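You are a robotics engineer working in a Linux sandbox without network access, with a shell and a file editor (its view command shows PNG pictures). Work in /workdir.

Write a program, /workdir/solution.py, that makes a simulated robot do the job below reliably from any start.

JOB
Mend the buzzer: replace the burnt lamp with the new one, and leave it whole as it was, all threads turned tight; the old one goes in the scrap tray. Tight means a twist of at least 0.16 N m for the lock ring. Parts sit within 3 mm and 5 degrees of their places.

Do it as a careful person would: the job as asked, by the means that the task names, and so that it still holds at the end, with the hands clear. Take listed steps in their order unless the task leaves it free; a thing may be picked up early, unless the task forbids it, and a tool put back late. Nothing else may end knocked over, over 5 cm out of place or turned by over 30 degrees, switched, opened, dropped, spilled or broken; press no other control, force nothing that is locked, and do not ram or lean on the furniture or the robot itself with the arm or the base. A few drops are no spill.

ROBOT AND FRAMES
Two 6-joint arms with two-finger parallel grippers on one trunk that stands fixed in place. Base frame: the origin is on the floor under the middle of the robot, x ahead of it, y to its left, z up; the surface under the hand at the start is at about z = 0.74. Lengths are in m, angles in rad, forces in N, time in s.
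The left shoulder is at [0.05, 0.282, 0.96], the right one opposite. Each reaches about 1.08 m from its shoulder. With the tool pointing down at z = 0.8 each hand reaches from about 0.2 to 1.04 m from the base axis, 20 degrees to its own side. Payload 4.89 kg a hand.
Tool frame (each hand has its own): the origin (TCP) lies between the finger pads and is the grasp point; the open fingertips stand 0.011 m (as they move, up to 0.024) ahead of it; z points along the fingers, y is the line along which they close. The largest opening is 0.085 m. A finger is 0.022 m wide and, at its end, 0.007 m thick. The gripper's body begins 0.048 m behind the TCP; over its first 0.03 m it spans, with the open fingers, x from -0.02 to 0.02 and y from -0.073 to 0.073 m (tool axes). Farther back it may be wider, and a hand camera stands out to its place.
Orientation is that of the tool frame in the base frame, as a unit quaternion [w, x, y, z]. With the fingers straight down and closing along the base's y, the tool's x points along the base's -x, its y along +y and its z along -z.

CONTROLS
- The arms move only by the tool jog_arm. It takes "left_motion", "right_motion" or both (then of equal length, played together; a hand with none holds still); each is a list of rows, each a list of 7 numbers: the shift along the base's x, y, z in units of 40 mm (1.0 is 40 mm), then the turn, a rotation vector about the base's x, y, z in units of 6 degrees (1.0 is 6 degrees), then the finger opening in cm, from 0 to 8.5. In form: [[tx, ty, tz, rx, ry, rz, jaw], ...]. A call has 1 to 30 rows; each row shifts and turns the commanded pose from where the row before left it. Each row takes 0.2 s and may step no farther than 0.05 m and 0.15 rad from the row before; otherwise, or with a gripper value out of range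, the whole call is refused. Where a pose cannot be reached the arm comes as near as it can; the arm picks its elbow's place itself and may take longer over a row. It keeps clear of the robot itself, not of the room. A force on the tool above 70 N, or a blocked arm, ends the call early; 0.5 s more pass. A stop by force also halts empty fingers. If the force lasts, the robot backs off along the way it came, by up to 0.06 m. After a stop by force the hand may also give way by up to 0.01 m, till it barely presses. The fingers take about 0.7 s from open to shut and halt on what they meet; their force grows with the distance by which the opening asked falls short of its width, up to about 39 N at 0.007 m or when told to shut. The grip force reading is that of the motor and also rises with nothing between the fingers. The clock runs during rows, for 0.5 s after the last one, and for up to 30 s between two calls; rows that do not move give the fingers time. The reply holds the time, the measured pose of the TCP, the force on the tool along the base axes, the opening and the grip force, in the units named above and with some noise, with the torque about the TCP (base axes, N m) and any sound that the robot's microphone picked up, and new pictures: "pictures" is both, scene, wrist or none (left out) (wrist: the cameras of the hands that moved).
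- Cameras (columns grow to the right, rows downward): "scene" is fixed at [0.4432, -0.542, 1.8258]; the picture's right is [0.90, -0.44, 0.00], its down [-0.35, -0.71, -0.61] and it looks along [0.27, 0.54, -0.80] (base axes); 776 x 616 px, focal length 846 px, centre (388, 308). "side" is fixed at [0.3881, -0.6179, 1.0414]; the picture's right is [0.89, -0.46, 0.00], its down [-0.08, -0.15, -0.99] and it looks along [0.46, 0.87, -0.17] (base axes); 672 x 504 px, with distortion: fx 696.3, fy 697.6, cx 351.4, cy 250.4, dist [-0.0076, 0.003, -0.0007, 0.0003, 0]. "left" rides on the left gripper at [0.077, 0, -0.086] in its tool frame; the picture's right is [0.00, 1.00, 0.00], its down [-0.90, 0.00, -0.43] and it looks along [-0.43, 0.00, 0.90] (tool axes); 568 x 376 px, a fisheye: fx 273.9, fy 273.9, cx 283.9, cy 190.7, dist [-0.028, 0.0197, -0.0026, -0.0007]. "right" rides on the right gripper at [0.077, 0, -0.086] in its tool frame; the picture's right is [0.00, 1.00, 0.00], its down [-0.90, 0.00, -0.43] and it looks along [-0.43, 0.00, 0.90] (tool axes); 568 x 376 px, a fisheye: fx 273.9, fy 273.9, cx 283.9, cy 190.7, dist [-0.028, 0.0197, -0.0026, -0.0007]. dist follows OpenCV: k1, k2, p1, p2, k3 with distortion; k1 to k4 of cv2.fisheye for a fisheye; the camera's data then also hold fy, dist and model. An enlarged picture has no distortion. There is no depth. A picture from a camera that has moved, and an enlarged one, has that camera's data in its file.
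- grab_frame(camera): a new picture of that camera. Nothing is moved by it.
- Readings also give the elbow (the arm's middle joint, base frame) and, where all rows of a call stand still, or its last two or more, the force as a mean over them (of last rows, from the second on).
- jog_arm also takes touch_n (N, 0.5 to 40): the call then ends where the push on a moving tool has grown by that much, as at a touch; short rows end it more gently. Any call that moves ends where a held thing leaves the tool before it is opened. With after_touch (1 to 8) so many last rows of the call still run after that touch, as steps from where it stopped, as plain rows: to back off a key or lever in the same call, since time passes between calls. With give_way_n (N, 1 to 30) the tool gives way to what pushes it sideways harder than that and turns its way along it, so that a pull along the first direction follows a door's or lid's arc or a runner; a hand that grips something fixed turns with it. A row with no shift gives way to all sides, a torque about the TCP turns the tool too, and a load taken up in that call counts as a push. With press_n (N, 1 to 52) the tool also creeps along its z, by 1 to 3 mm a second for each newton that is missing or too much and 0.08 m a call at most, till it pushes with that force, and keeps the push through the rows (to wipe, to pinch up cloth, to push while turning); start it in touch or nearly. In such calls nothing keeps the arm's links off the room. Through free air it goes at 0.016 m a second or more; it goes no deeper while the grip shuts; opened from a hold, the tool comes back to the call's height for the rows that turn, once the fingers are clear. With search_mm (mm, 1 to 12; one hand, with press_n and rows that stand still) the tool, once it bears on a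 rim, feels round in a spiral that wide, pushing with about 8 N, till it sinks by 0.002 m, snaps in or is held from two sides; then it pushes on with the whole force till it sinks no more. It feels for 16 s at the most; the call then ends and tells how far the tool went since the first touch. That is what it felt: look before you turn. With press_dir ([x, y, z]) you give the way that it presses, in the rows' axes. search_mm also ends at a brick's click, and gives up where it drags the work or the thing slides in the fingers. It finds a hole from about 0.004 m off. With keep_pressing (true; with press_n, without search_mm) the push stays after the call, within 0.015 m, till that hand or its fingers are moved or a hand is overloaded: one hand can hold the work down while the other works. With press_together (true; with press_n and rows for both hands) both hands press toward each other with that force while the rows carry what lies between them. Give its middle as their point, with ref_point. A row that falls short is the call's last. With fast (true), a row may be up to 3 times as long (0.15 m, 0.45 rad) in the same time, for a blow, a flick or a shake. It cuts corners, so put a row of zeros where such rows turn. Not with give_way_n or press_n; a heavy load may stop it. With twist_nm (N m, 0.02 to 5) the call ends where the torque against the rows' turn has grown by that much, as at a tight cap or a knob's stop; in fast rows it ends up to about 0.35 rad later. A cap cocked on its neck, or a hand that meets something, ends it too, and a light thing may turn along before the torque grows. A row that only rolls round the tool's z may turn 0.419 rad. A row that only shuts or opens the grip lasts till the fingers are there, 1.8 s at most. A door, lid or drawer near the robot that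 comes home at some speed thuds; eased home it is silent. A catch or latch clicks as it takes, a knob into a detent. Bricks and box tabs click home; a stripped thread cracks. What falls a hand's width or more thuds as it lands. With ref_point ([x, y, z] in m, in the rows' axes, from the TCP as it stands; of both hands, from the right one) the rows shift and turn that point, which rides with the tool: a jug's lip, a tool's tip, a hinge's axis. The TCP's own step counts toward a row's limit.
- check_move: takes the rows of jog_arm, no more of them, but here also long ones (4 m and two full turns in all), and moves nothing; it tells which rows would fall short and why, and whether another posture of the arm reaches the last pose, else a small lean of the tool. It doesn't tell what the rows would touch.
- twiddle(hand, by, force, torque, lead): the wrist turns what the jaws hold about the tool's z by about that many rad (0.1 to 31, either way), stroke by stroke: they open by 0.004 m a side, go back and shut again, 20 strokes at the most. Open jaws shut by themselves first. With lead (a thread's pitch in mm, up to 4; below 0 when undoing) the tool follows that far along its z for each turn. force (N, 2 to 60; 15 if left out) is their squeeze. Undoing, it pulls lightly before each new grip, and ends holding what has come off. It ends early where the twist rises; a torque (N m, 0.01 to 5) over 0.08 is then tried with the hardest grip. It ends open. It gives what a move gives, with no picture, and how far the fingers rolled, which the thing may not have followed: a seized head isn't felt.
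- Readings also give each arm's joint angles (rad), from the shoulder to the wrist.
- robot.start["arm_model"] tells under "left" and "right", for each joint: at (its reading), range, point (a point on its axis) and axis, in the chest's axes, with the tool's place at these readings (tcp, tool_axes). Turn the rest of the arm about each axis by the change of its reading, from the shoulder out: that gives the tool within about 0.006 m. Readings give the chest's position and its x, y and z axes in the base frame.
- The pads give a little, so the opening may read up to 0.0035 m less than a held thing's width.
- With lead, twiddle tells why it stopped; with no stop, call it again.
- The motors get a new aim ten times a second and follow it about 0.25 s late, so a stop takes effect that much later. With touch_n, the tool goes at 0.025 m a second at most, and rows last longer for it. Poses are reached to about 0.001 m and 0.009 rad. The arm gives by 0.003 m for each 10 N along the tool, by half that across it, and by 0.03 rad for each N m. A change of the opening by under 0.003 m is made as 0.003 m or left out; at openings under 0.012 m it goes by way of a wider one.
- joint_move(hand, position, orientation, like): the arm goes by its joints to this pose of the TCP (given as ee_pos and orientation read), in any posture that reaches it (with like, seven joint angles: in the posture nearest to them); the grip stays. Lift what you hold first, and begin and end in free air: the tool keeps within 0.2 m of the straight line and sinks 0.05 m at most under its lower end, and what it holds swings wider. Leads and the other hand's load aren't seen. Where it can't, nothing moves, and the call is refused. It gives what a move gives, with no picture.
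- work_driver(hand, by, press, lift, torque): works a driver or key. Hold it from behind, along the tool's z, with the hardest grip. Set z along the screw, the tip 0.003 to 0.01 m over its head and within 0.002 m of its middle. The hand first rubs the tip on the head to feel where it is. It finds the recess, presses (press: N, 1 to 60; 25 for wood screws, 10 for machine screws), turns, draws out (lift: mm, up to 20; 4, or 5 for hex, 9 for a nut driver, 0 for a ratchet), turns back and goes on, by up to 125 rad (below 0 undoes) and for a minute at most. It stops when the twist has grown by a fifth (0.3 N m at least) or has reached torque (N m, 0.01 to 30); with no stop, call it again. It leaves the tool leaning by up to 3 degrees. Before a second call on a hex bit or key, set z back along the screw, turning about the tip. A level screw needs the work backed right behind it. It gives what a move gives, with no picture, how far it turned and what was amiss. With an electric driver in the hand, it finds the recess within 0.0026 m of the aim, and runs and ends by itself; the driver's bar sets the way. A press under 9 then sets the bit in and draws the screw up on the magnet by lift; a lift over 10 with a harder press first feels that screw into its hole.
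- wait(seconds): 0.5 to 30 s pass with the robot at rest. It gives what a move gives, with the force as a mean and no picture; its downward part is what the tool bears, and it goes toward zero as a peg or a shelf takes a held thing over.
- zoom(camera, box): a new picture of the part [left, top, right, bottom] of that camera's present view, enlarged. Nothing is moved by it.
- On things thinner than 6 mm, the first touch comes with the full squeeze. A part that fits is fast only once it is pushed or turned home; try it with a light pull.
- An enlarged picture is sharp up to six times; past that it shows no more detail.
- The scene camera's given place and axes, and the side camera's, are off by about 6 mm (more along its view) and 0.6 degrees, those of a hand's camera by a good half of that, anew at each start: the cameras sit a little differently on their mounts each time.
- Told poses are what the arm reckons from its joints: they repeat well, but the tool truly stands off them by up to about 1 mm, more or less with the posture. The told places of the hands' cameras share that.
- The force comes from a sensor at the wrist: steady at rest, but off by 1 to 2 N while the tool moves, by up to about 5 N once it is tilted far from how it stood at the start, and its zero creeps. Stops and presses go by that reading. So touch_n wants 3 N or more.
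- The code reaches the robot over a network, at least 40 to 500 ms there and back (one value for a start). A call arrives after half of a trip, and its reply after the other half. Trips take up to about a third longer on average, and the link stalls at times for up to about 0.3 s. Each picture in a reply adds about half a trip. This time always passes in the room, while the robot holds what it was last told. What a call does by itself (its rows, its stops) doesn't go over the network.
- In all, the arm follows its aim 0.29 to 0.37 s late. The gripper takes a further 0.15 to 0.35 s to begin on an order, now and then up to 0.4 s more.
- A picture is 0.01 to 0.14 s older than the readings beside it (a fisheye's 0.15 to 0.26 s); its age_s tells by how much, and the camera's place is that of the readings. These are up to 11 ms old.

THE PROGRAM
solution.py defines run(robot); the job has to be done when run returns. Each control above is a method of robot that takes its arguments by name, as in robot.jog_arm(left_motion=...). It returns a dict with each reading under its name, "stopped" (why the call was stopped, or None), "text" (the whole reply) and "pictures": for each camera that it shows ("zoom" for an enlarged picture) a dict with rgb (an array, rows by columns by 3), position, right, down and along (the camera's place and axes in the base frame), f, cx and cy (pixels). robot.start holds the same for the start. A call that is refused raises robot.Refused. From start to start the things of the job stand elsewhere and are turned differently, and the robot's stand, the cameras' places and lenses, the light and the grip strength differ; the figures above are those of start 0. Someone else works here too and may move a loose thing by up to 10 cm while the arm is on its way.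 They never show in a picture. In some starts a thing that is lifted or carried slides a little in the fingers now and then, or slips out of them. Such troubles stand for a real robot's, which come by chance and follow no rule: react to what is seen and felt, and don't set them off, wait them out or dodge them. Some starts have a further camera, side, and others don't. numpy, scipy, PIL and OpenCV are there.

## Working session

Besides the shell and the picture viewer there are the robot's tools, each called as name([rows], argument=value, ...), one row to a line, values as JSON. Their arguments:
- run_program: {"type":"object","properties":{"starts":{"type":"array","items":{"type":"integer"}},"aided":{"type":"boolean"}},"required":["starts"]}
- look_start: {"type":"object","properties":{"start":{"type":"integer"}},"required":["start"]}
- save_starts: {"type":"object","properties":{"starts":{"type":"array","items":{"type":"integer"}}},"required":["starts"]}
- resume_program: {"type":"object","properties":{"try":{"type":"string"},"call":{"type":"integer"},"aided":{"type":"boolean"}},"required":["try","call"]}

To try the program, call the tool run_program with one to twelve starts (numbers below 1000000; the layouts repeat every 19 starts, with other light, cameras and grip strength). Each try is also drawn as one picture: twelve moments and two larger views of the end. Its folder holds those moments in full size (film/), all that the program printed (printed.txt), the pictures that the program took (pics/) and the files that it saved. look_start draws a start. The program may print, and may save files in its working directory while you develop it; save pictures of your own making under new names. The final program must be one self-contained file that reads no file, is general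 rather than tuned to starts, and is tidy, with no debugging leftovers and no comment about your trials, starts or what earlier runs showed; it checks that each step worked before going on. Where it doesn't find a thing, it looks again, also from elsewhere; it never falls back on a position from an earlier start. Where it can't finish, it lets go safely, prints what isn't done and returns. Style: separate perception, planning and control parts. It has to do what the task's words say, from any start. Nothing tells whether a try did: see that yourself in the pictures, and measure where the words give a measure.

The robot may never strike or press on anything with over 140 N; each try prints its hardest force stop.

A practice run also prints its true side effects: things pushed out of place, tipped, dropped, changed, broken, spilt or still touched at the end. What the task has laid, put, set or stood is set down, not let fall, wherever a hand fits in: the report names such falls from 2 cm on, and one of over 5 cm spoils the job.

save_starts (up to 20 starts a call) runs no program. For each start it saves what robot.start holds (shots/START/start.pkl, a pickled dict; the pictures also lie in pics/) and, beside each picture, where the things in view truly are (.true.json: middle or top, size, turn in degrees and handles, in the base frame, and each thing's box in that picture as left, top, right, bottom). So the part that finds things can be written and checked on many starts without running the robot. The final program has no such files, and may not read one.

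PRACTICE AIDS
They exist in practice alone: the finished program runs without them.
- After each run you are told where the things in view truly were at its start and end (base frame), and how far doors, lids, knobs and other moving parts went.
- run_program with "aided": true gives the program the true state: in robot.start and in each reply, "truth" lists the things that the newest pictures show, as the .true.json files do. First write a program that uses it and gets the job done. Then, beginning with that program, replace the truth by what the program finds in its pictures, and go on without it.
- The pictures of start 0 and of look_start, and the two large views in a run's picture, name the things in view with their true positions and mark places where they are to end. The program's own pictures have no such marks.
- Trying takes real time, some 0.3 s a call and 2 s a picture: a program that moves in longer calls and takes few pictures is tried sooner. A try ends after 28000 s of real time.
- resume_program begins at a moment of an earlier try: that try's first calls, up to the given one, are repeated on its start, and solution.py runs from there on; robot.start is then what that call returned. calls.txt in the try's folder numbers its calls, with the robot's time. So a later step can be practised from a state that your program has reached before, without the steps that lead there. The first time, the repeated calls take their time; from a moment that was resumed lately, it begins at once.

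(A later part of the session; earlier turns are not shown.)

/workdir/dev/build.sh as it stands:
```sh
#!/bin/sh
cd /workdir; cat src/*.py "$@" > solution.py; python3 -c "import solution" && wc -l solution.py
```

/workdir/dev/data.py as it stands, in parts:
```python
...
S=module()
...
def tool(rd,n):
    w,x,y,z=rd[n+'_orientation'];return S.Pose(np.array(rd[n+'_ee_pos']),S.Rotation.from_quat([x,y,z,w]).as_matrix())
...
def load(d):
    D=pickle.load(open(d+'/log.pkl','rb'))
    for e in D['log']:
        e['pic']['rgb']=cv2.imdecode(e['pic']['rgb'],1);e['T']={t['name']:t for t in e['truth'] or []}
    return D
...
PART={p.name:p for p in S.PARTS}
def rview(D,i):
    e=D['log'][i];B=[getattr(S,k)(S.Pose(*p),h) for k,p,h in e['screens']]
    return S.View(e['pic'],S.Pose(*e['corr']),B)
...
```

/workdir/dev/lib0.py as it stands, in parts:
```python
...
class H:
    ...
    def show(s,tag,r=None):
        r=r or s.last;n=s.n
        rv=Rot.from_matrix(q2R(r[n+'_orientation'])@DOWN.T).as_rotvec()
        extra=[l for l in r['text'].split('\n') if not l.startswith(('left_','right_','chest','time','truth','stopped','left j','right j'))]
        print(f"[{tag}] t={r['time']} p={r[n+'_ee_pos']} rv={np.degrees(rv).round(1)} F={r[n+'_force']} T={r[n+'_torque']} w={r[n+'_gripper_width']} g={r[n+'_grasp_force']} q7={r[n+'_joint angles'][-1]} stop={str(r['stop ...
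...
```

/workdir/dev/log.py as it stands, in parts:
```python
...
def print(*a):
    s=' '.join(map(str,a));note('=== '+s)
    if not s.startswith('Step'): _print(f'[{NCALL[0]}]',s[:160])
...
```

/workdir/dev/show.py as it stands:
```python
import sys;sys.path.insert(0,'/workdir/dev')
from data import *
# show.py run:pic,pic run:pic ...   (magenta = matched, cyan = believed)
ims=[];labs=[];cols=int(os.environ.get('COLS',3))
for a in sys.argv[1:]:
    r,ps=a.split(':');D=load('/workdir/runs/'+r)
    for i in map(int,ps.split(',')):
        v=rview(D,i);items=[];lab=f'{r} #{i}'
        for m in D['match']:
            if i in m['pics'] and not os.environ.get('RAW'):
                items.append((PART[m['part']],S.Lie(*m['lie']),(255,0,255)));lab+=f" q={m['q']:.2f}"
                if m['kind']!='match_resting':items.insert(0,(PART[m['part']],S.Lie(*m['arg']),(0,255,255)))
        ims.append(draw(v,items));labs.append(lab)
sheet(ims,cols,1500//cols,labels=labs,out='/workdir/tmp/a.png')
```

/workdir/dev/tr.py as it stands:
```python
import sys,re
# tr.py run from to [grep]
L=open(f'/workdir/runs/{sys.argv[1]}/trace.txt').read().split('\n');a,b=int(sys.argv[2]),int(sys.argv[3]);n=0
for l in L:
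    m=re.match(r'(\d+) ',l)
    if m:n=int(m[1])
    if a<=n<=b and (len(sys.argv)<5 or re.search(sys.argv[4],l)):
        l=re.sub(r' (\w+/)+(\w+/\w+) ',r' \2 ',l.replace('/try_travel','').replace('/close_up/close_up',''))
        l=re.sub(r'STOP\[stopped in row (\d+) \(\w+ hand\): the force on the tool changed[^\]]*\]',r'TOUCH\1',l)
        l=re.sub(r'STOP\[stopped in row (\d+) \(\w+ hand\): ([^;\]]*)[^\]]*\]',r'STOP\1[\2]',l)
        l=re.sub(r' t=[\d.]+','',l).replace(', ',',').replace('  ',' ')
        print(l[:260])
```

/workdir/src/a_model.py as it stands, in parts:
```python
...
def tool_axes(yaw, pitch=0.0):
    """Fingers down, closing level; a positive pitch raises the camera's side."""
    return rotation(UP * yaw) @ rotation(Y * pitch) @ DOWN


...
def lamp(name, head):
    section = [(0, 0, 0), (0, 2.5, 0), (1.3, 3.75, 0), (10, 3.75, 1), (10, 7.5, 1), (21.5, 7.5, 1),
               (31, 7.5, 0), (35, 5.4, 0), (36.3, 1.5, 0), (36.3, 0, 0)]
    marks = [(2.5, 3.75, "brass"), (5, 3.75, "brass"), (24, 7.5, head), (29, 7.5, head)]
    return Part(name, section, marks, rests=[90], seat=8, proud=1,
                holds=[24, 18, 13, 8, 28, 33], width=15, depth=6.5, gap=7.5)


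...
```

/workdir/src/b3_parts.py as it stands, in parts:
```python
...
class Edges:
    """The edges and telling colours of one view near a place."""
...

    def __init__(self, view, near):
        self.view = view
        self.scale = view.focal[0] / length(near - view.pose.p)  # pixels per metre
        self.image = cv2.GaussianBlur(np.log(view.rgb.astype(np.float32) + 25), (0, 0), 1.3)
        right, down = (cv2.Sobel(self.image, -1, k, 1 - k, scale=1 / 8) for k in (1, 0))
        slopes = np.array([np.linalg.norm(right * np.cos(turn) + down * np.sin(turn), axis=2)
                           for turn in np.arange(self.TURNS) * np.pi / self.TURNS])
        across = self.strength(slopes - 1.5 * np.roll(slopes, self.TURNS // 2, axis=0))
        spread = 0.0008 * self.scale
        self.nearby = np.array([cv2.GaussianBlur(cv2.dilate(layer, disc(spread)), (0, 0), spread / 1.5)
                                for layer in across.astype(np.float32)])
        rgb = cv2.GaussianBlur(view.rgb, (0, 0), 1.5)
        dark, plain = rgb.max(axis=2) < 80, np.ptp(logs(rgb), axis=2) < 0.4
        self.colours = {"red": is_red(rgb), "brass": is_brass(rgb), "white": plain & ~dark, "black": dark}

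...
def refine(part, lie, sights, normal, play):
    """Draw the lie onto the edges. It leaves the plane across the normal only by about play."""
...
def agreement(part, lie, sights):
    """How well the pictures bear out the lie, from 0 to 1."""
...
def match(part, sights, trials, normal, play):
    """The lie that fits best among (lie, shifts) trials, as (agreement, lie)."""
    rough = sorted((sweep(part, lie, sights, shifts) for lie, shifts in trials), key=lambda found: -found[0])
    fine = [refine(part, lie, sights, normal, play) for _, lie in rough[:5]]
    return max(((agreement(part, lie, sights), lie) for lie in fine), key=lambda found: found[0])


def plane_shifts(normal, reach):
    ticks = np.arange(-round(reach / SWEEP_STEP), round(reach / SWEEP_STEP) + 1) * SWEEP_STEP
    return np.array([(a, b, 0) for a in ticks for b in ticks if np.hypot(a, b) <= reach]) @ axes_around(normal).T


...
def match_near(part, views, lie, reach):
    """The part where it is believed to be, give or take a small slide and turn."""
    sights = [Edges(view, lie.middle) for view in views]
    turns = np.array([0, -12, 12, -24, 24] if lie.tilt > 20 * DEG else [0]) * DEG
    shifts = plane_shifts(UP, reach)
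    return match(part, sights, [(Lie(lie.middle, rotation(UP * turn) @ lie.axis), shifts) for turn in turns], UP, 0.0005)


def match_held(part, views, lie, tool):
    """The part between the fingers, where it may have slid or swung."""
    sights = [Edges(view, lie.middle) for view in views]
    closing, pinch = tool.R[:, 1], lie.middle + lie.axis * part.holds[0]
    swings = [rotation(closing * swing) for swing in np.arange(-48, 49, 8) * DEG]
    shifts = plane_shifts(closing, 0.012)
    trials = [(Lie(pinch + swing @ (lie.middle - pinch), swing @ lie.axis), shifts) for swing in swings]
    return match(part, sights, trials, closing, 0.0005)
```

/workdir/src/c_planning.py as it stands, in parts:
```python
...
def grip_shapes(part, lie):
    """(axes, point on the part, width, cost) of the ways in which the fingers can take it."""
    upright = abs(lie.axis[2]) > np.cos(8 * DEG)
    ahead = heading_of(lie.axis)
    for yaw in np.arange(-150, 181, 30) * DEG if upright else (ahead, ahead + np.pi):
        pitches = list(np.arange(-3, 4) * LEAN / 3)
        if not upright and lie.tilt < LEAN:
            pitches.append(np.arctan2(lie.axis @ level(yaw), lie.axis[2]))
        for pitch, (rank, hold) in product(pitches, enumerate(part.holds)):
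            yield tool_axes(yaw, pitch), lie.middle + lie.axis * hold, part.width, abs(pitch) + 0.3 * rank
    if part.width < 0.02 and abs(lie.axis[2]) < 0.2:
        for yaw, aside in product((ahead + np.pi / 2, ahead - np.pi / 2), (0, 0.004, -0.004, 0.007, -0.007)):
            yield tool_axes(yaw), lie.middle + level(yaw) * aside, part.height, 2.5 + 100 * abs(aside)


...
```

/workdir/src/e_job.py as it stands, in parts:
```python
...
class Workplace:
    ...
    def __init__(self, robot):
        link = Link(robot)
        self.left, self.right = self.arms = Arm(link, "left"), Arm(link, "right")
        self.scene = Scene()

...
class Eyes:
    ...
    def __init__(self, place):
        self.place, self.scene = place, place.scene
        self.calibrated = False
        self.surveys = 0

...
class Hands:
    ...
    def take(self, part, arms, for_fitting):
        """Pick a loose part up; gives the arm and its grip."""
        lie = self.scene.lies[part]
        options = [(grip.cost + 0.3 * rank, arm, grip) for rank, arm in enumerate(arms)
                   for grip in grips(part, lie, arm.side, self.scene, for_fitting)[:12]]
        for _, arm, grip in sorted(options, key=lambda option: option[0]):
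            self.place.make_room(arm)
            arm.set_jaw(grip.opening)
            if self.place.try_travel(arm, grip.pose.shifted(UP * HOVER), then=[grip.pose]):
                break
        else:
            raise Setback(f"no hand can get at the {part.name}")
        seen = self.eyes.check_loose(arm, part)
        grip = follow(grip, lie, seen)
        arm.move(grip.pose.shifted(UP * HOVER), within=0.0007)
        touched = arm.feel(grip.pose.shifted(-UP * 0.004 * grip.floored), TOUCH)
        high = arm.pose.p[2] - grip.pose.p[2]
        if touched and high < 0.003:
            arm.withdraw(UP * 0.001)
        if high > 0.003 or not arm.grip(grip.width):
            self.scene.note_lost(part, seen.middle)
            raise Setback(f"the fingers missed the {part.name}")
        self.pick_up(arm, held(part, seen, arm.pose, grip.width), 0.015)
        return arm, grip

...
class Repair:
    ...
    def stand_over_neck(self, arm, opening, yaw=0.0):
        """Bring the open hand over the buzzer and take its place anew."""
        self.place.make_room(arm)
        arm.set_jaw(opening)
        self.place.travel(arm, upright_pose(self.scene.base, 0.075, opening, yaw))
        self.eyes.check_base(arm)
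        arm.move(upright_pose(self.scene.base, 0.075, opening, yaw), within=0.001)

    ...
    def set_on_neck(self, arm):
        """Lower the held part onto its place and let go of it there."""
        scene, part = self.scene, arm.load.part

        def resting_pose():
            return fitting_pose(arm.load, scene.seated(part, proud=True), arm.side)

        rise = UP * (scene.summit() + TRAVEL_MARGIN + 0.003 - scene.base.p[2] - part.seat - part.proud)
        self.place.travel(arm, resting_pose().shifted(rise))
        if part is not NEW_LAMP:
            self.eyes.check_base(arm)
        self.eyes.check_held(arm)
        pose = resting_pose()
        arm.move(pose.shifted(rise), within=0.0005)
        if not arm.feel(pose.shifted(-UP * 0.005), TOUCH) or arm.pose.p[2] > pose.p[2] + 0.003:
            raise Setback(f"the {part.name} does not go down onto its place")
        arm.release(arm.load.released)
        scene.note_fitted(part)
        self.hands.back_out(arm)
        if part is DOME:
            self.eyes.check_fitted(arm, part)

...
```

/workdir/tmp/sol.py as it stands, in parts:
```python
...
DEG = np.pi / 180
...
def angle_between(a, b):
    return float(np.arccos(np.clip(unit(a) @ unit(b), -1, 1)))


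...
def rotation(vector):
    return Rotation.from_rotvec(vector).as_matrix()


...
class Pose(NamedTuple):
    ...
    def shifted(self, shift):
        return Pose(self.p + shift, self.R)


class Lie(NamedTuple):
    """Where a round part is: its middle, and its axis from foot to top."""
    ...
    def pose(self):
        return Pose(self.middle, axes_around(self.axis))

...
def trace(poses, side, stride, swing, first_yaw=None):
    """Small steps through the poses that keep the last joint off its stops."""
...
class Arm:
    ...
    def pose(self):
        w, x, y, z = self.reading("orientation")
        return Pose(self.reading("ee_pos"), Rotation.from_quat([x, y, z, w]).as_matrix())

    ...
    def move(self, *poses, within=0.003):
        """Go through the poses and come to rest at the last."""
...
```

View /workdir/tmp/a.png

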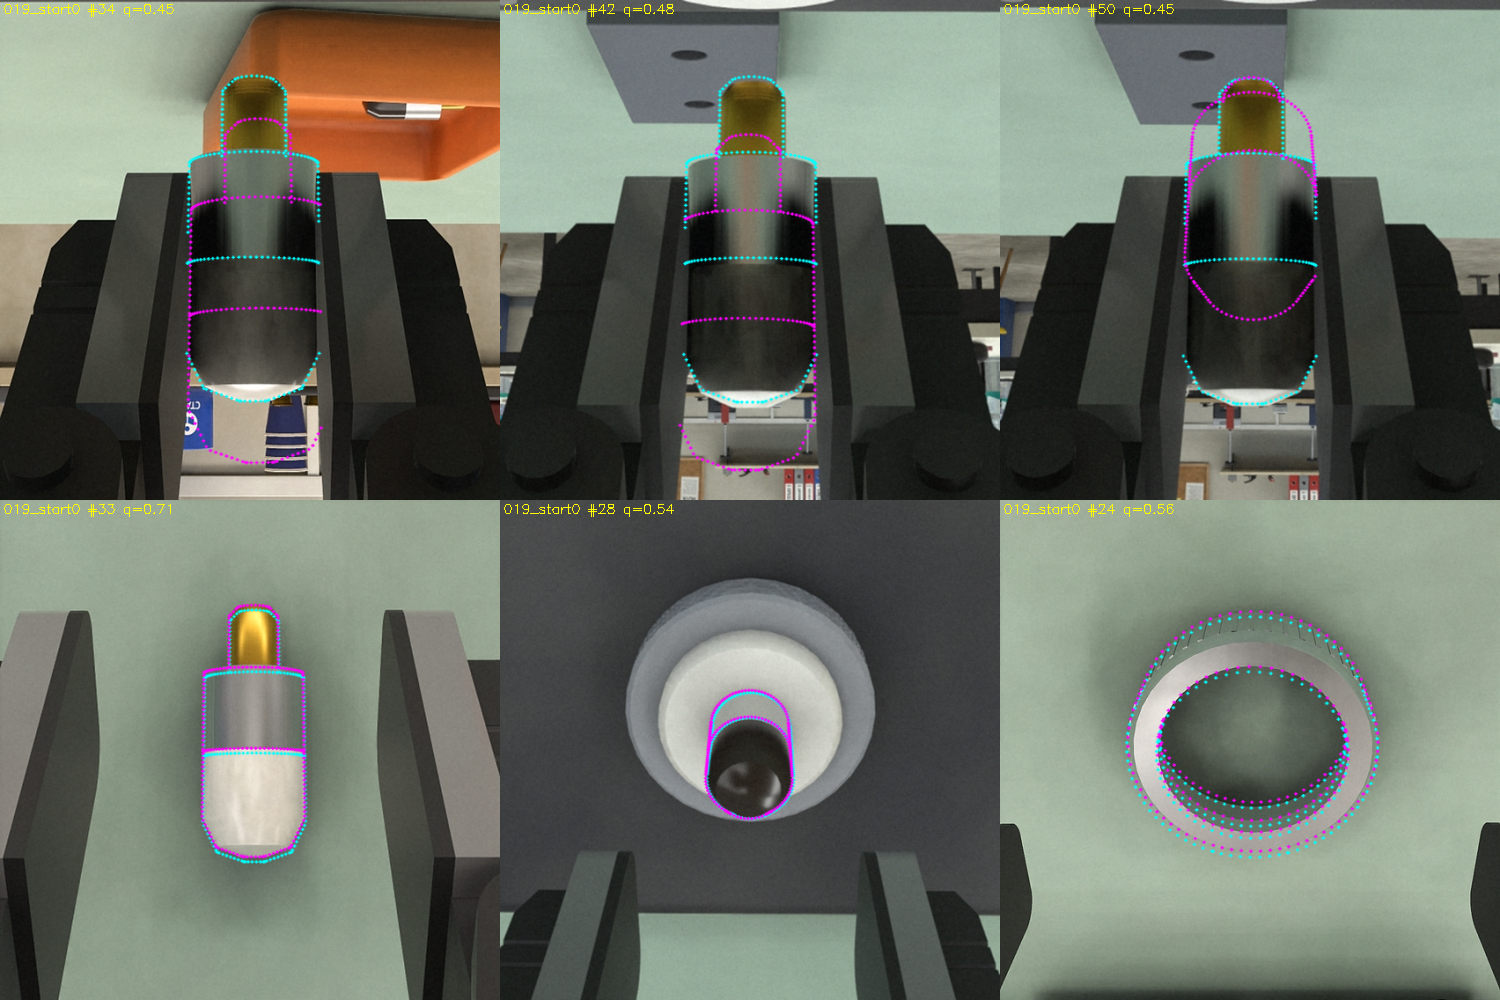

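```bash
cd /workdir && python3 - <<'E'
def sub(f,a,b):
    s=open(f).read();assert a in s,(f,a);open(f,'w').write(s.replace(a,b,1))
P='src/b3_parts.py'
sub(P,'def __init__(self, view, near):','def __init__(self, view, near, shaded=False):')
sub(P,'''"white": plain & ~dark, "black": dark}''','''"white": dark | plain if shaded else plain & ~dark, "black": dark}''')
s=open(P).read();i=s.index('def match_held')
s=s[:i]+'''def match_held(part, views, lie, tool):
    """The part in the shade of the fingers. It counts as slid or swung only if that fits clearly better."""
    sights = [Edges(view, lie.middle, shaded=True) for view in views]
    closing, pinch = tool.R[:, 1], lie.middle + lie.axis * part.holds[0]
    swings = [rotation(closing * swing) for swing in np.arange(-48, 49, 8) * DEG]
    shifts = plane_shifts(closing, 0.012)
    trials = [(Lie(pinch + swing @ (lie.middle - pinch), swing @ lie.axis), shifts) for swing in swings]
    kept = refine(part, lie, sights, closing, 0.0005)
    kept, moved = (agreement(part, kept, sights), kept), match(part, sights, trials, closing, 0.0005)
    return moved if moved[0] > kept[0] + 0.08 else kept
'''
open(P,'w').write(s)
J='src/e_job.py'
sub(J,'arm.move(pose.shifted(rise), within=0.0005)','arm.move(pose.shifted(rise), within=0.001)')
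sub(J,'within=0.0007','within=0.001')
E
cat > dev/rematch.py <<'E'
import sys;sys.path.insert(0,'/workdir/dev')
from data import *
np.set_printoptions(precision=1)
# rematch.py glob kind [part]
for d in sorted(glob.glob('/workdir/runs/'+sys.argv[1])):
    if not os.path.exists(d+'/log.pkl'):continue
    D=load(d)
    for m in D['match']:
        if m['kind']!=sys.argv[2] or (len(sys.argv)>3 and sys.argv[3] not in m['part']):continue
        vs=[rview(D,i) for i in m['pics']];e=D['log'][m['pics'][0]];p=PART[m['part']];b=S.Lie(*m['arg'])
        if m['kind']=='match_held':q,lie=S.match_held(p,vs,b,tool(e['readings'],e['cam']))
        else:q,lie=S.match_near(p,vs,b,0.01)
        T=m['truth']
        print(d[-14:],m['pics'],m['part'],f"old {m['q']:.2f} new {q:.2f} vsbel",(lie.middle-b.middle)*1000,f'{np.degrees(S.angle_between(lie.axis,b.axis)):.1f}',*(('err',(lie.middle-T['centre'])*1000,f"tilt {np.degrees(lie.tilt):.0f}/{T['tilt']}") if T else ()))
E
python3 dev/rematch.py 019* match_held; python3 dev/tr.py 019_start0 570 582; python3 dev/tr.py 019_start0 535 557 SHORT
```

```text
uns/019_start0 [34] new lamp old 0.45 new 0.77 vsbel [-0.3 -0.6  0. ] 0.5 err [ 0.4 -0.9  0.2] tilt 1/2
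uns/019_start0 [42] new lamp old 0.48 new 0.77 vsbel [0.3 0.4 0.6] 0.5 err [ 0.7  1.1 -0.1] tilt 1/2
uns/019_start0 [50] new lamp old 0.45 new 0.75 vsbel [0.3 0.5 0.2] 0.6 err [ 0.5  1.7 -0.5] tilt 1/2
uns/019_start0 [65] new lamp old 0.48 new 0.71 vsbel [-0. -1. -0.] 1.0 err [-0.1 -1.8  0.1] tilt 1/2
uns/019_start0 [73] new lamp old 0.44 new 0.75 vsbel [ 0.3  0.1 -0.3] 0.2 err [0.3 1.5 0.1] tilt 0/2
570 travel/move R p=[0.5506,-0.3599,1.0212] yaw=-0 lean=0 F=[0.4,1.3,0.4] Tz=0.0 w=0.0851 g=0.0
572 look_round/move L p=[0.7929,0.0002,0.9019] yaw=-0 lean=0 F=[0.7,0.2,0.5] Tz=0.03 w=0.0851 g=0.0
573 find_base/look_round pic#89
  fit_base [4] [0.785 0.0002 0.7786] yaw=-0.2 misfit=0.31 err=[0. 0.2]
  strays []
=== Step: put the new lamp in
574 take/set_jaw L p=[0.7928,0.0002,0.902] yaw=-0 lean=0 F=[0.8,-0.2,0.4] Tz=0.03 w=0.03 g=0.0
576 take/move L p=[0.9378,0.0787,0.8171] yaw=124 lean=45 F=[0.1,0.6,1.0] Tz=-0.09 w=0.03 g=0.1
577 take/check_loose pic#90
  match_near new lamp pics[90] q=0.73 at [0.9532 0.0545 0.748 ] tilt=91 head=124 vs believed [ 0.5 -0.3 0.3] 0.9deg err=[ 0.2 0.5 -0. ] truetilt=90 (0.4s)
578 take/move L p=[0.9377,0.0764,0.8162] yaw=124 lean=45 F=[0.0,0.6,1.5] Tz=-0.09 w=0.03 g=0.1
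579 take/feel L p=[0.938,0.078,0.7645] yaw=125 lean=46 F=[0.5,0.3,4.5] Tz=-0.12 w=0.03 g=0.1
580 grip/set_jaw L p=[0.9377,0.0785,0.7646] yaw=125 lean=46 F=[-0.5,2.4,5.4] Tz=-0.16 w=0.0 g=29.9 >> new lamp[0.96,0.039,0.747]y-154.0t90
=== Setback: the fingers missed the new lamp
581 back_out/withdraw L p=[0.9141,0.1126,0.8197] yaw=125 lean=45 F=[0.2,-0.3,1.2] Tz=-0.08 w=0.0 g=29.7
582 survey/set_jaw L p=[0.9141,0.1123,0.8199] yaw=124 lean=45 F=[1.0,0.1,1.1] Tz=-0.14 w=0.0851 g=0.0
```

```bash
cd /workdir && python3 - <<'E'
def sub(f,a,b):
    s=open(f).read();assert a in s,(f,a);open(f,'w').write(s.replace(a,b,1))
sub('src/a_model.py','holds=[24, 18, 13, 8, 28, 33]','holds=[24, 18, 13, 28, 8, 33]')
sub('src/c_planning.py','''            yield tool_axes(yaw, pitch), lie.middle + lie.axis * hold, part.width, abs(pitch) + 0.3 * rank
''','''            if abs(pitch) < 20 * DEG or abs(hold) < 0.01:   # leaning pads would squeeze it out by its end
                yield tool_axes(yaw, pitch), lie.middle + lie.axis * hold, part.width, abs(pitch) + 0.3 * rank
''')
E
dev/build.sh dev/log.py
```

```text
2028 solution.py
```

run_program(starts=[0,4,9,12], aided=true)

```text
start 0: the program ran to its end; ended at 1650 s after 643 calls; force stops 0; side effects: none; picture: runs/020_start0/film.png
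truly, at the start (base frame, m): red dome middle [0.785, 0.0, 0.811], turned -90.0 degrees; new lamp middle [0.849, -0.123, 0.747], turned -22.0 degrees; lock ring middle [0.785, 0.0, 0.79], turned -90.0 degrees; buzz scrap top [0.75, 0.25, 0.744], turned -101.0 degrees; scrap tray middle [0.75, 0.25, 0.754], turned -101.0 degrees; lamp holder middle [0.765, -0.2, 0.748], turned -90.0 degrees; buzzer base middle [0.785, 0.0, 0.768], turned -90.0 degrees
truly, at the end (base frame, m): red dome middle [0.785, 0.0, 0.811], turned -97.0 degrees; new lamp middle [0.785, 0.0, 0.804], turned 81.0 degrees; lock ring middle [0.785, 0.0, 0.79], turned 92.0 degrees; burnt lamp middle [0.742, 0.254, 0.752], turned -91.0 degrees; buzz scrap top [0.75, 0.25, 0.744], turned -101.0 degrees; scrap tray middle [0.75, 0.25, 0.754], turned -101.0 degrees; lamp holder middle [0.765, -0.2, 0.748], turned -90.0 degrees
[220] Setback: the new lamp does not go down onto its place
[528] Setback: the lock ring does not take the thread
[643] The buzzer is mended.
calls 643 pics 69 cpu 28 t 1650.1

start 4: the program ran to its end; ended at 780 s after 383 calls; force stops 0; side effects: none; picture: runs/020_start4/film.png
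truly, at the start (base frame, m): red dome middle [0.785, 0.0, 0.811], turned -90.0 degrees; new lamp middle [0.874, -0.011, 0.747], turned 82.0 degrees; lock ring middle [0.785, 0.0, 0.79], turned -90.0 degrees; buzz scrap top [0.829, 0.174, 0.744], turned -96.0 degrees; lamp holder middle [0.765, -0.2, 0.748], turned -90.0 degrees; scrap tray middle [0.829, 0.174, 0.754], turned -96.0 degrees; buzzer base middle [0.785, 0.0, 0.768], turned -90.0 degrees
truly, at the end (base frame, m): red dome middle [0.785, 0.0, 0.811], turned -88.0 degrees; lock ring middle [0.785, 0.0, 0.789], turned -137.0 degrees; burnt lamp middle [0.824, 0.172, 0.752], turned 150.0 degrees; buzz scrap top [0.829, 0.174, 0.744], turned -96.0 degrees; lamp holder middle [0.765, -0.2, 0.748], turned -90.0 degrees; scrap tray middle [0.829, 0.174, 0.754], turned -96.0 degrees
[243] Setback: the red dome is not where it was
[383] The buzzer is mended.
calls 383 pics 58 cpu 24 t 780.4

start 9: the program ran to its end; ended at 906 s after 416 calls; force stops 0; side effects: none; picture: runs/020_start9/film.png
truly, at the start (base frame, m): red dome middle [0.785, -0.05, 0.811], turned -90.0 degrees; new lamp middle [0.617, -0.141, 0.747], turned -126.0 degrees; lock ring middle [0.785, -0.05, 0.79], turned -90.0 degrees; buzz scrap top [0.707, 0.191, 0.744], turned -60.0 degrees; scrap tray middle [0.707, 0.191, 0.754], turned -60.0 degrees; lamp holder middle [0.664, -0.161, 0.748], turned -87.0 degrees; buzzer base middle [0.785, -0.05, 0.768], turned -90.0 degrees
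truly, at the end (base frame, m): red dome middle [0.785, -0.05, 0.811], turned -92.0 degrees; new lamp middle [0.785, -0.05, 0.804], turned -80.0 degrees; lock ring middle [0.785, -0.05, 0.789], turned 96.0 degrees; burnt lamp middle [0.695, 0.173, 0.751], turned 120.0 degrees; buzz scrap top [0.707, 0.191, 0.744], turned -60.0 degrees; lamp holder middle [0.664, -0.161, 0.748], turned -87.0 degrees; scrap tray middle [0.707, 0.191, 0.754], turned -60.0 degrees
[191] Setback: the new lamp is not where it was
[232] Setback: the new lamp does not go down onto its place
[416] The buzzer is mended.
calls 416 pics 64 cpu 23 t 906.0

start 12: the program ran to its end; ended at 706 s after 347 calls; force stops 0; side effects: none; picture: runs/020_start12/film.png
truly, at the start (base frame, m): red dome middle [0.785, -0.1, 0.811], turned -90.0 degrees; new lamp middle [0.648, -0.179, 0.747], turned -149.0 degrees; lock ring middle [0.785, -0.1, 0.79], turned -90.0 degrees; buzz scrap top [0.841, 0.066, 0.744], turned -93.0 degrees; lamp holder middle [0.765, -0.3, 0.748], turned -90.0 degrees; scrap tray middle [0.841, 0.066, 0.754], turned -93.0 degrees; buzzer base middle [0.785, -0.1, 0.768], turned -90.0 degrees
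truly, at the end (base frame, m): red dome middle [0.785, -0.1, 0.811], turned -80.0 degrees; new lamp middle [0.785, -0.1, 0.804], turned -81.0 degrees; lock ring middle [0.785, -0.1, 0.789], turned -135.0 degrees; burnt lamp middle [0.837, 0.061, 0.752], turned 3.0 degrees; buzz scrap top [0.841, 0.066, 0.744], turned -93.0 degrees; lamp holder middle [0.765, -0.3, 0.748], turned -90.0 degrees; buzzer base middle [0.785, -0.1, 0.768], turned -90.0 degrees
[347] The buzzer is mended.
calls 347 pics 50 cpu 20 t 705.6
```

```bash
cd /workdir
python3 dev/tr.py 020_start0 212 222; echo; python3 dev/tr.py 020_start9 183 192;  python3 dev/tr.py 020_start9 224 233; echo; python3 dev/tr.py 020_start4 238 244
```

```text
212 take/withdraw R p=[0.5901,-0.2475,0.7656] yaw=-90 lean=45 F=[-1.4,1.5,-0.9] Tz=-0.17 w=0.0296 g=0.1
213 grip/set_jaw R p=[0.5901,-0.2475,0.7655] yaw=-90 lean=45 F=[-1.2,1.6,-0.9] Tz=-0.16 w=0.0148 g=38.5
214 pick_up/withdraw R p=[0.5899,-0.2476,0.7805] yaw=-90 lean=45 F=[-2.0,1.7,-1.0] Tz=-0.23 w=0.0148 g=38.9 >> new lamp[0.59,-0.229,0.762]y0.0t90
216 travel/move R p=[0.7848,-0.0175,0.8476] yaw=90 lean=48 F=[-1.6,0.9,-1.2] Tz=-0.18 w=0.0148 g=38.8 >> new lamp[0.785,0.002,0.83]y-99.0t3
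217 set_on_neck/check_held pic#34
  match_held new lamp pics[34] q=0.77 at [ 0.7845 -0.0001 0.8302] tilt=0 head=171 vs believed [-0.3 -0.6 0.3] 0.4deg err=[-0.5 -2.1 0.2] truetilt=3 (0.5s)
218 set_on_neck/move R p=[0.7857,-0.0178,0.8476] yaw=90 lean=47 F=[-1.8,1.0,-1.3] Tz=-0.23 w=0.0148 g=38.7 >> new lamp[0.786,0.001,0.83]y-99.0t2
219 set_on_neck/feel R p=[0.7851,-0.0181,0.8299] yaw=90 lean=47 F=[-1.4,1.1,-1.1] Tz=-0.2 w=0.0148 g=38.6 TOUCH7 >> new lamp[0.785,0.001,0.812]y-99.0t0
220 set_on_neck/feel R p=[0.7844,-0.0178,0.8301] yaw=90 lean=47 F=[-1.1,1.2,-1.2] Tz=-0.16 w=0.0148 g=38.4 >> new lamp[0.784,0.001,0.813]y-99.0t0
=== Setback: the new lamp does not go down onto its place
221 let_go/withdraw R p=[0.7845,-0.0178,0.8349] yaw=90 lean=47 F=[-1.6,1.3,-1.6] Tz=-0.21 w=0.0148 g=38.8 >> new lamp[0.784,0.001,0.818]y-99.0t0

183 release/set_jaw L p=[0.7046,0.1878,0.7685] yaw=30 lean=45 F=[1.0,0.3,2.4] Tz=-0.07 w=0.0301 g=0.0 >> burnt lamp[0.695,0.173,0.751]y120.0t90
184 lay_down/withdraw L p=[0.7046,0.1876,0.8185] yaw=30 lean=45 F=[0.4,-0.3,2.0] Tz=-0.12 w=0.0301 g=0.0
185 lay_down/check_loose pic#30
  match_near burnt lamp pics[30] q=0.67 at [0.6943 0.1723 0.7515] tilt=90 head=30 vs believed [ 3.4 -7.6 -0.1] 0.5deg err=[-0.7 -0.7 0.5] truetilt=90 (0.4s)
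=== Step: put the new lamp in
187 travel/move L p=[0.5497,0.3597,1.0192] yaw=0 lean=0 F=[0.6,-0.3,0.0] Tz=-0.03 w=0.0301 g=0.1
188 take/set_jaw R p=[0.5502,-0.3608,1.0207] yaw=0 lean=0 F=[0.2,0.1,0.3] Tz=-0.01 w=0.0217 g=0.0
190 take/move R p=[0.6083,-0.1359,0.8159] yaw=-36 lean=0 F=[-0.6,-0.5,0.7] Tz=0.01 w=0.0217 g=0.2 >> new lamp[0.576,-0.106,0.748]y-126.0t90
191 take/check_loose pic#31
  match_near new lamp pics[31] q=0.02 at [ 0.6245 -0.1499 0.7467] tilt=89 head=-74 vs believed [ 7.9 -8.  0. ] 38.6deg err=[ 48.5 -43.9 -1.3] truetilt=90 (0.4s)
=== Setback: the new lamp is not where it was
192 back_out/withdraw R p=[0.6078,-0.1358,0.8911] yaw=-36 lean=0 F=[-0.1,-0.3,-0.6] Tz=0.0 w=0.0217 g=0.0
224 take/withdraw R p=[0.5905,-0.1181,0.7649] yaw=-36 lean=45 F=[-0.1,2.6,-0.8] Tz=0.18 w=0.0304 g=0.1
225 grip/set_jaw R p=[0.5906,-0.1182,0.7649] yaw=-36 lean=45 F=[0.0,2.5,-1.1] Tz=0.18 w=0.0149 g=27.3 >> new lamp[0.576,-0.106,0.747]y-126.0t90
226 pick_up/withdraw R p=[0.5907,-0.1181,0.7796] yaw=-36 lean=45 F=[0.2,3.0,-2.0] Tz=0.23 w=0.0149 g=26.7 >> new lamp[0.576,-0.106,0.762]y-126.0t90
228 travel/move R p=[0.7843,-0.0675,0.8496] yaw=90 lean=45 F=[1.9,2.5,0.5] Tz=0.21 w=0.0149 g=27.0 >> new lamp[0.785,-0.05,0.831]y-83.0t0
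229 set_on_neck/check_held pic#40
  match_held new lamp pics[40] q=0.76 at [ 0.7846 -0.0514 0.8304] tilt=3 head=81 vs believed [ 0.4 -1.5 -0.2] 2.5deg err=[-0.4 -1.4 -0.6] truetilt=0 (0.5s)
230 set_on_neck/move R p=[0.7841,-0.0677,0.8476] yaw=90 lean=47 F=[2.4,2.8,0.6] Tz=0.27 w=0.0149 g=27.2 >> new lamp[0.785,-0.049,0.83]y-83.0t3
231 set_on_neck/feel R p=[0.7842,-0.0678,0.8299] yaw=90 lean=47 F=[2.3,2.5,0.3] Tz=0.26 w=0.0149 g=26.8 TOUCH6 >> new lamp[0.785,-0.049,0.812]y-82.0t1
232 set_on_neck/feel R p=[0.7843,-0.0679,0.8302] yaw=90 lean=47 F=[2.1,2.3,0.6] Tz=0.24 w=0.0149 g=26.7 >> new lamp[0.785,-0.049,0.813]y-83.0t1
=== Setback: the new lamp does not go down onto its place
233 let_go/withdraw R p=[0.7846,-0.0671,0.8355] yaw=90 lean=47 F=[2.0,2.6,0.2] Tz=0.22 w=0.0149 g=27.5 >> new lamp[0.785,-0.049,0.818]y-82.0t1

238 press_lamp_home/press_down R p=[0.7853,0.0008,0.8472] yaw=0 lean=0 F=[-5.1,-2.0,27.9] Tz=-0.01 w=0.0 g=26.5 ['heard: snap'] >> new lamp[0.785,0.0,0.804]y-99.0t2
239 press_lamp_home/withdraw R p=[0.7849,0.0005,0.8724] yaw=0 lean=0 F=[0.0,-0.6,0.7] Tz=-0.02 w=0.0 g=29.7 >> new lamp[0.785,0.0,0.804]y-99.0t0
=== Step: put the dome on
240 take/set_jaw R p=[0.7849,0.0005,0.8724] yaw=0 lean=0 F=[0.0,-0.2,0.6] Tz=-0.01 w=0.0652 g=0.0
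242 take/move R p=[0.6508,0.13,0.8241] yaw=0 lean=0 F=[0.4,0.3,0.8] Tz=0.0 w=0.0652 g=0.0 >> red dome[0.593,0.172,0.761]y-88.0t0
243 take/check_loose pic#37
  match_near red dome pics[37] q=0.00 at [0.6592 0.126 0.7616] tilt=0 head=174 vs believed [ 8. -4. 0.] 0.0deg err=[ 66.2 -46.  0.6] truetilt=0 (0.2s)
=== Setback: the red dome is not where it was
244 back_out/withdraw R p=[0.6507,0.1297,0.8993] yaw=0 lean=0 F=[0.0,0.0,-0.5] Tz=-0.01 w=0.0652 g=0.1
```

```bash
cd /workdir && python3 dev/tr.py 020_start0 255 350 | cut -c1-190 | grep -v 'set_jaw' | head -70
```

```text
256 pick_up/withdraw L p=[0.639,0.1046,0.7803] yaw=-60 lean=45 F=[0.3,-0.3,0.0] Tz=0.06 w=0.0148 g=38.7 >> new lamp[0.63,0.12,0.762]y30.0t90
258 travel/move L p=[0.785,0.0183,0.8489] yaw=-90 lean=46 F=[0.9,0.7,1.2] Tz=-0.18 w=0.0148 g=38.6 >> new lamp[0.785,0.0,0.831]y81.0t2
259 set_on_neck/check_held pic#42
  match_held new lamp pics[42] q=0.76 at [0.7854 0.0009 0.8307] tilt=1 head=-38 vs believed [ 0.4 0.3 -0.3] 0.6deg err=[ 0.4 0.9 -0.3] truetilt=2 (0.5s)
260 set_on_neck/move L p=[0.7849,0.0183,0.8469] yaw=-90 lean=47 F=[0.8,0.8,1.4] Tz=-0.16 w=0.0148 g=38.7 >> new lamp[0.785,0.0,0.829]y81.0t2
261 set_on_neck/feel L p=[0.7847,0.0186,0.8232] yaw=-90 lean=47 F=[1.3,1.1,2.6] Tz=-0.19 w=0.0148 g=38.7 TOUCH11 >> new lamp[0.785,0.0,0.806]y81.0t1
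262 set_on_neck/feel R p=[0.5502,-0.3601,1.0206] yaw=0 lean=0 F=[0.0,1.2,0.6] Tz=0.0 w=0.0851 g=0.1
264 back_out/withdraw L p=[0.7853,0.0621,0.879] yaw=-90 lean=47 F=[0.9,1.1,1.5] Tz=-0.18 w=0.03 g=0.0
=== Step: press the new lamp home
266 travel/move L p=[0.549,0.3605,1.0215] yaw=-0 lean=0 F=[0.4,-0.4,-0.3] Tz=-0.01 w=0.03 g=0.1
269 travel/move R p=[0.7849,-0.0001,0.878] yaw=0 lean=0 F=[-0.2,0.1,0.9] Tz=-0.01 w=0.0296 g=0.0
270 stand_over_neck/check_base pic#43
  fit_base [4] [ 0.7847 -0.0001 0.7786] yaw=-0.1 misfit=0.13 err=[-0.3 -0.1]
271 stand_over_neck/move R p=[0.7849,-0.0001,0.8779] yaw=-0 lean=0 F=[-0.5,0.1,0.7] Tz=0.01 w=0.0296 g=0.2
272 press_lamp_home/check_fitted pic#44
  match_near new lamp pics[44] q=0.63 at [ 0.7848 -0.0006 0.8057] tilt=0 head=-26 vs believed [ 0. -0.4 -0.1] 0.2deg err=[-0.2 -0.6 -0.3] truetilt=0 (0.2s)
274 press_lamp_home/feel R p=[0.7852,-0.0002,0.8478] yaw=0 lean=0 F=[0.1,1.1,2.6] Tz=0.0 w=0.0 g=29.0 TOUCH13
275 press_lamp_home/press_down R p=[0.7855,0.0001,0.8462] yaw=0 lean=1 F=[-4.3,-0.6,27.0] Tz=-0.01 w=0.0 g=28.4 ['heard: snap'] >> new lamp[0.785,0.0,0.804]y82.0t1
276 press_lamp_home/withdraw R p=[0.7853,-0.0001,0.8716] yaw=0 lean=1 F=[-0.1,0.4,0.2] Tz=-0.01 w=0.0 g=30.7
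=== Step: put the dome on
279 take/move R p=[0.6503,-0.1291,0.8238] yaw=0 lean=0 F=[0.4,-0.1,0.8] Tz=-0.01 w=0.0648 g=0.0
280 take/check_loose pic#45
  match_near red dome pics[45] q=0.64 at [ 0.6504 -0.1289 0.7609] tilt=1 head=160 vs believed [ 0.2 0. -0.2] 0.3deg err=[ 0.4 0.1 -0.1] truetilt=0 (0.2s)
281 take/move R p=[0.6503,-0.1291,0.8239] yaw=-0 lean=0 F=[0.0,0.1,0.5] Tz=0.0 w=0.0648 g=0.2
282 take/feel R p=[0.6503,-0.1287,0.7736] yaw=0 lean=0 F=[-0.2,0.5,0.9] Tz=0.0 w=0.0648 g=0.1
284 pick_up/withdraw R p=[0.6503,-0.1286,0.7884] yaw=0 lean=0 F=[0.1,0.8,0.2] Tz=-0.02 w=0.0428 g=38.4 >> red dome[0.65,-0.128,0.776]y-97.0t0
286 travel/move R p=[0.7844,-0.0001,0.8719] yaw=-0 lean=0 F=[-0.4,0.2,-0.3] Tz=0.0 w=0.0428 g=39.1 >> red dome[0.784,0.0,0.859]y-97.0t1
287 set_on_neck/check_base pic#46
  fit_base [3] [ 0.7848 -0.0001 0.7786] yaw=-0.0 misfit=0.13 err=[-0.2 -0.1]
288 set_on_neck/check_held pic#47
  match_held red dome pics[47] q=0.70 at [0.7843 0.0001 0.8585] tilt=1 head=3 vs believed [-0.  0.2 -0.6] 1.2deg err=[ 0.3 0.1 -0.5] truetilt=1 (0.4s)
289 set_on_neck/move R p=[0.7844,-0.0002,0.8719] yaw=0 lean=0 F=[-0.1,0.2,0.1] Tz=0.0 w=0.0428 g=38.6
290 set_on_neck/feel R p=[0.7853,0.0001,0.8239] yaw=0 lean=0 F=[0.2,0.4,2.3] Tz=0.01 w=0.0428 g=38.4 TOUCH15 >> red dome[0.785,0.0,0.811]y-97.0t0
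291 set_on_neck/feel R p=[0.7853,0.0001,0.8239] yaw=0 lean=0 F=[0.1,0.5,1.6] Tz=0.01 w=0.0428 g=39.2
293 back_out/withdraw R p=[0.7855,0.0001,0.8989] yaw=0 lean=0 F=[0.0,0.2,0.4] Tz=-0.02 w=0.0648 g=0.0
294 set_on_neck/check_fitted pic#48
  match_near red dome pics[48] q=0.72 at [0.7848 0.0002 0.8114] tilt=0 head=159 vs believed [-0.  0.4 -0.2] 0.4deg err=[-0.2 -0.8 0.4] truetilt=0 (0.2s)
=== Step: put the lock ring on
297 take/move R p=[0.6299,0.0002,0.8133] yaw=-0 lean=0 F=[0.2,0.2,1.1] Tz=0.02 w=0.0796 g=0.0
298 take/check_loose pic#49
  match_near lock ring pics[49] q=0.61 at [ 0.6299 -0.0006 0.748 ] tilt=0 head=-26 vs believed [ 0.1 -0.4 -0.3] 0.3deg err=[-0.1 -0.6 0. ] truetilt=0 (0.2s)
299 take/move R p=[0.6304,-0.0012,0.8124] yaw=-0 lean=0 F=[0.5,0.9,1.0] Tz=0.0 w=0.0796 g=0.1
300 take/feel R p=[0.6304,0.0003,0.7634] yaw=0 lean=0 F=[0.0,-0.1,1.2] Tz=0.02 w=0.0796 g=0.0
302 pick_up/withdraw R p=[0.6302,0.0001,0.7778] yaw=0 lean=0 F=[0.3,1.0,0.2] Tz=-0.03 w=0.0576 g=39.0 >> lock ring[0.63,0.001,0.763]y135.0t0
304 travel/move R p=[0.7853,-0.0002,0.8714] yaw=0 lean=1 F=[-0.6,0.3,0.3] Tz=0.0 w=0.0576 g=39.0 >> lock ring[0.785,0.0,0.856]y135.0t0
305 set_on_neck/check_base pic#50 >> lock ring[0.785,0.0,0.857]y135.0t0
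  fit_base [2] [ 0.785 -0.0003 0.7786] yaw=-0.1 misfit=0.04 err=[ 0. -0.3]
306 set_on_neck/check_held pic#51
  match_held lock ring pics[51] q=0.70 at [0.7852 0.0001 0.8561] tilt=0 head=168 vs believed [0.2 0.3 0.1] 0.2deg err=[ 0.2 0.1 -0.9] truetilt=0 (0.4s)
307 set_on_neck/move R p=[0.7854,-0.0002,0.8714] yaw=-0 lean=0 F=[-0.3,0.3,0.7] Tz=0.0 w=0.0576 g=38.5 >> lock ring[0.785,0.0,0.856]y135.0t0
308 set_on_neck/feel R p=[0.7856,-0.0004,0.8107] yaw=0 lean=0 F=[0.4,0.8,1.2] Tz=0.01 w=0.0576 g=38.8 TOUCH17 >> lock ring[0.785,0.0,0.796]y135.0t0
309 set_on_neck/feel R p=[0.7855,-0.0004,0.8107] yaw=0 lean=0 F=[2.0,2.3,-0.1] Tz=0.01 w=0.0576 g=38.8
311 back_out/withdraw R p=[0.7854,-0.0003,0.8858] yaw=0 lean=0 F=[0.1,0.2,0.1] Tz=-0.02 w=0.08 g=0.1
=== Step: turn the lock ring tight
314 travel/move R p=[0.7847,0.0002,0.8692] yaw=0 lean=0 F=[-0.3,0.5,0.9] Tz=0.01 w=0.0739 g=0.1
315 stand_over_neck/check_base pic#52
  fit_base [4] [ 0.7848 -0.   0.7786] yaw=-0.1 misfit=0.18 err=[-0.2 -0. ]
316 stand_over_neck/move R p=[0.7848,0.0002,0.8693] yaw=0 lean=0 F=[0.2,0.8,0.9] Tz=0.0 w=0.0739 g=0.1
319 travel/move L p=[0.785,0.1148,0.8601] yaw=-90 lean=45 F=[0.8,1.1,1.6] Tz=-0.16 w=0.0796 g=0.0
320 brace/feel L p=[0.785,0.0656,0.805] yaw=-90 lean=45 F=[0.7,1.2,1.6] Tz=-0.16 w=0.0796 g=0.0
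321 brace/feel L p=[0.7852,0.0658,0.795] yaw=-90 lean=45 F=[1.0,0.7,2.5] Tz=-0.18 w=0.08 g=0.1 TOUCH8
322 brace/press_down L p=[0.7857,0.0656,0.7946] yaw=-90 lean=46 F=[1.0,-2.3,19.8] Tz=-0.03 w=0.0811 g=4.6
323 reach_for_ring/feel R p=[0.7844,0.0004,0.8069] yaw=0 lean=0 F=[0.2,0.8,0.9] Tz=0.0 w=0.0739 g=0.0
324 grip_ring/move R p=[0.7849,0.0004,0.8071] yaw=135 lean=0 F=[-0.3,0.5,0.3] Tz=0.0 w=0.0739 g=0.0
326 screw_ring_down/screw R p=[0.7863,-0.0004,0.8066] yaw=-0 lean=0 F=[4.5,0.5,0.7] Tz=0.03 w=0.0597 g=18.1 >> lock ring[0.785,0.0,0.795]y0.0t0
328 grip_ring/move R p=[0.7826,0.0003,0.8076] yaw=135 lean=0 F=[0.1,0.5,0.3] Tz=0.0 w=0.0739 g=0.0
329 grip_ring/move R p=[0.7852,0.0001,0.8065] yaw=135 lean=0 F=[-0.2,0.2,0.8] Tz=0.0 w=0.0739 g=0.1
331 screw_ring_down/screw R p=[0.785,-0.0004,0.8062] yaw=0 lean=1 F=[1.7,0.8,-0.2] Tz=0.03 w=0.0576 g=3.1 >> lock ring[0.785,0.0,0.794]y-134.0t0
333 grip_ring/move R p=[0.7846,-0.0004,0.8063] yaw=135 lean=0 F=[0.5,0.5,1.1] Tz=0.01 w=0.0745 g=0.0
335 screw_ring_down/screw R p=[0.7859,-0.0004,0.8061] yaw=-0 lean=0 F=[3.8,0.8,1.2] Tz=0.02 w=0.0597 g=18.0 >> lock ring[0.785,0.0,0.793]y91.0t0
```

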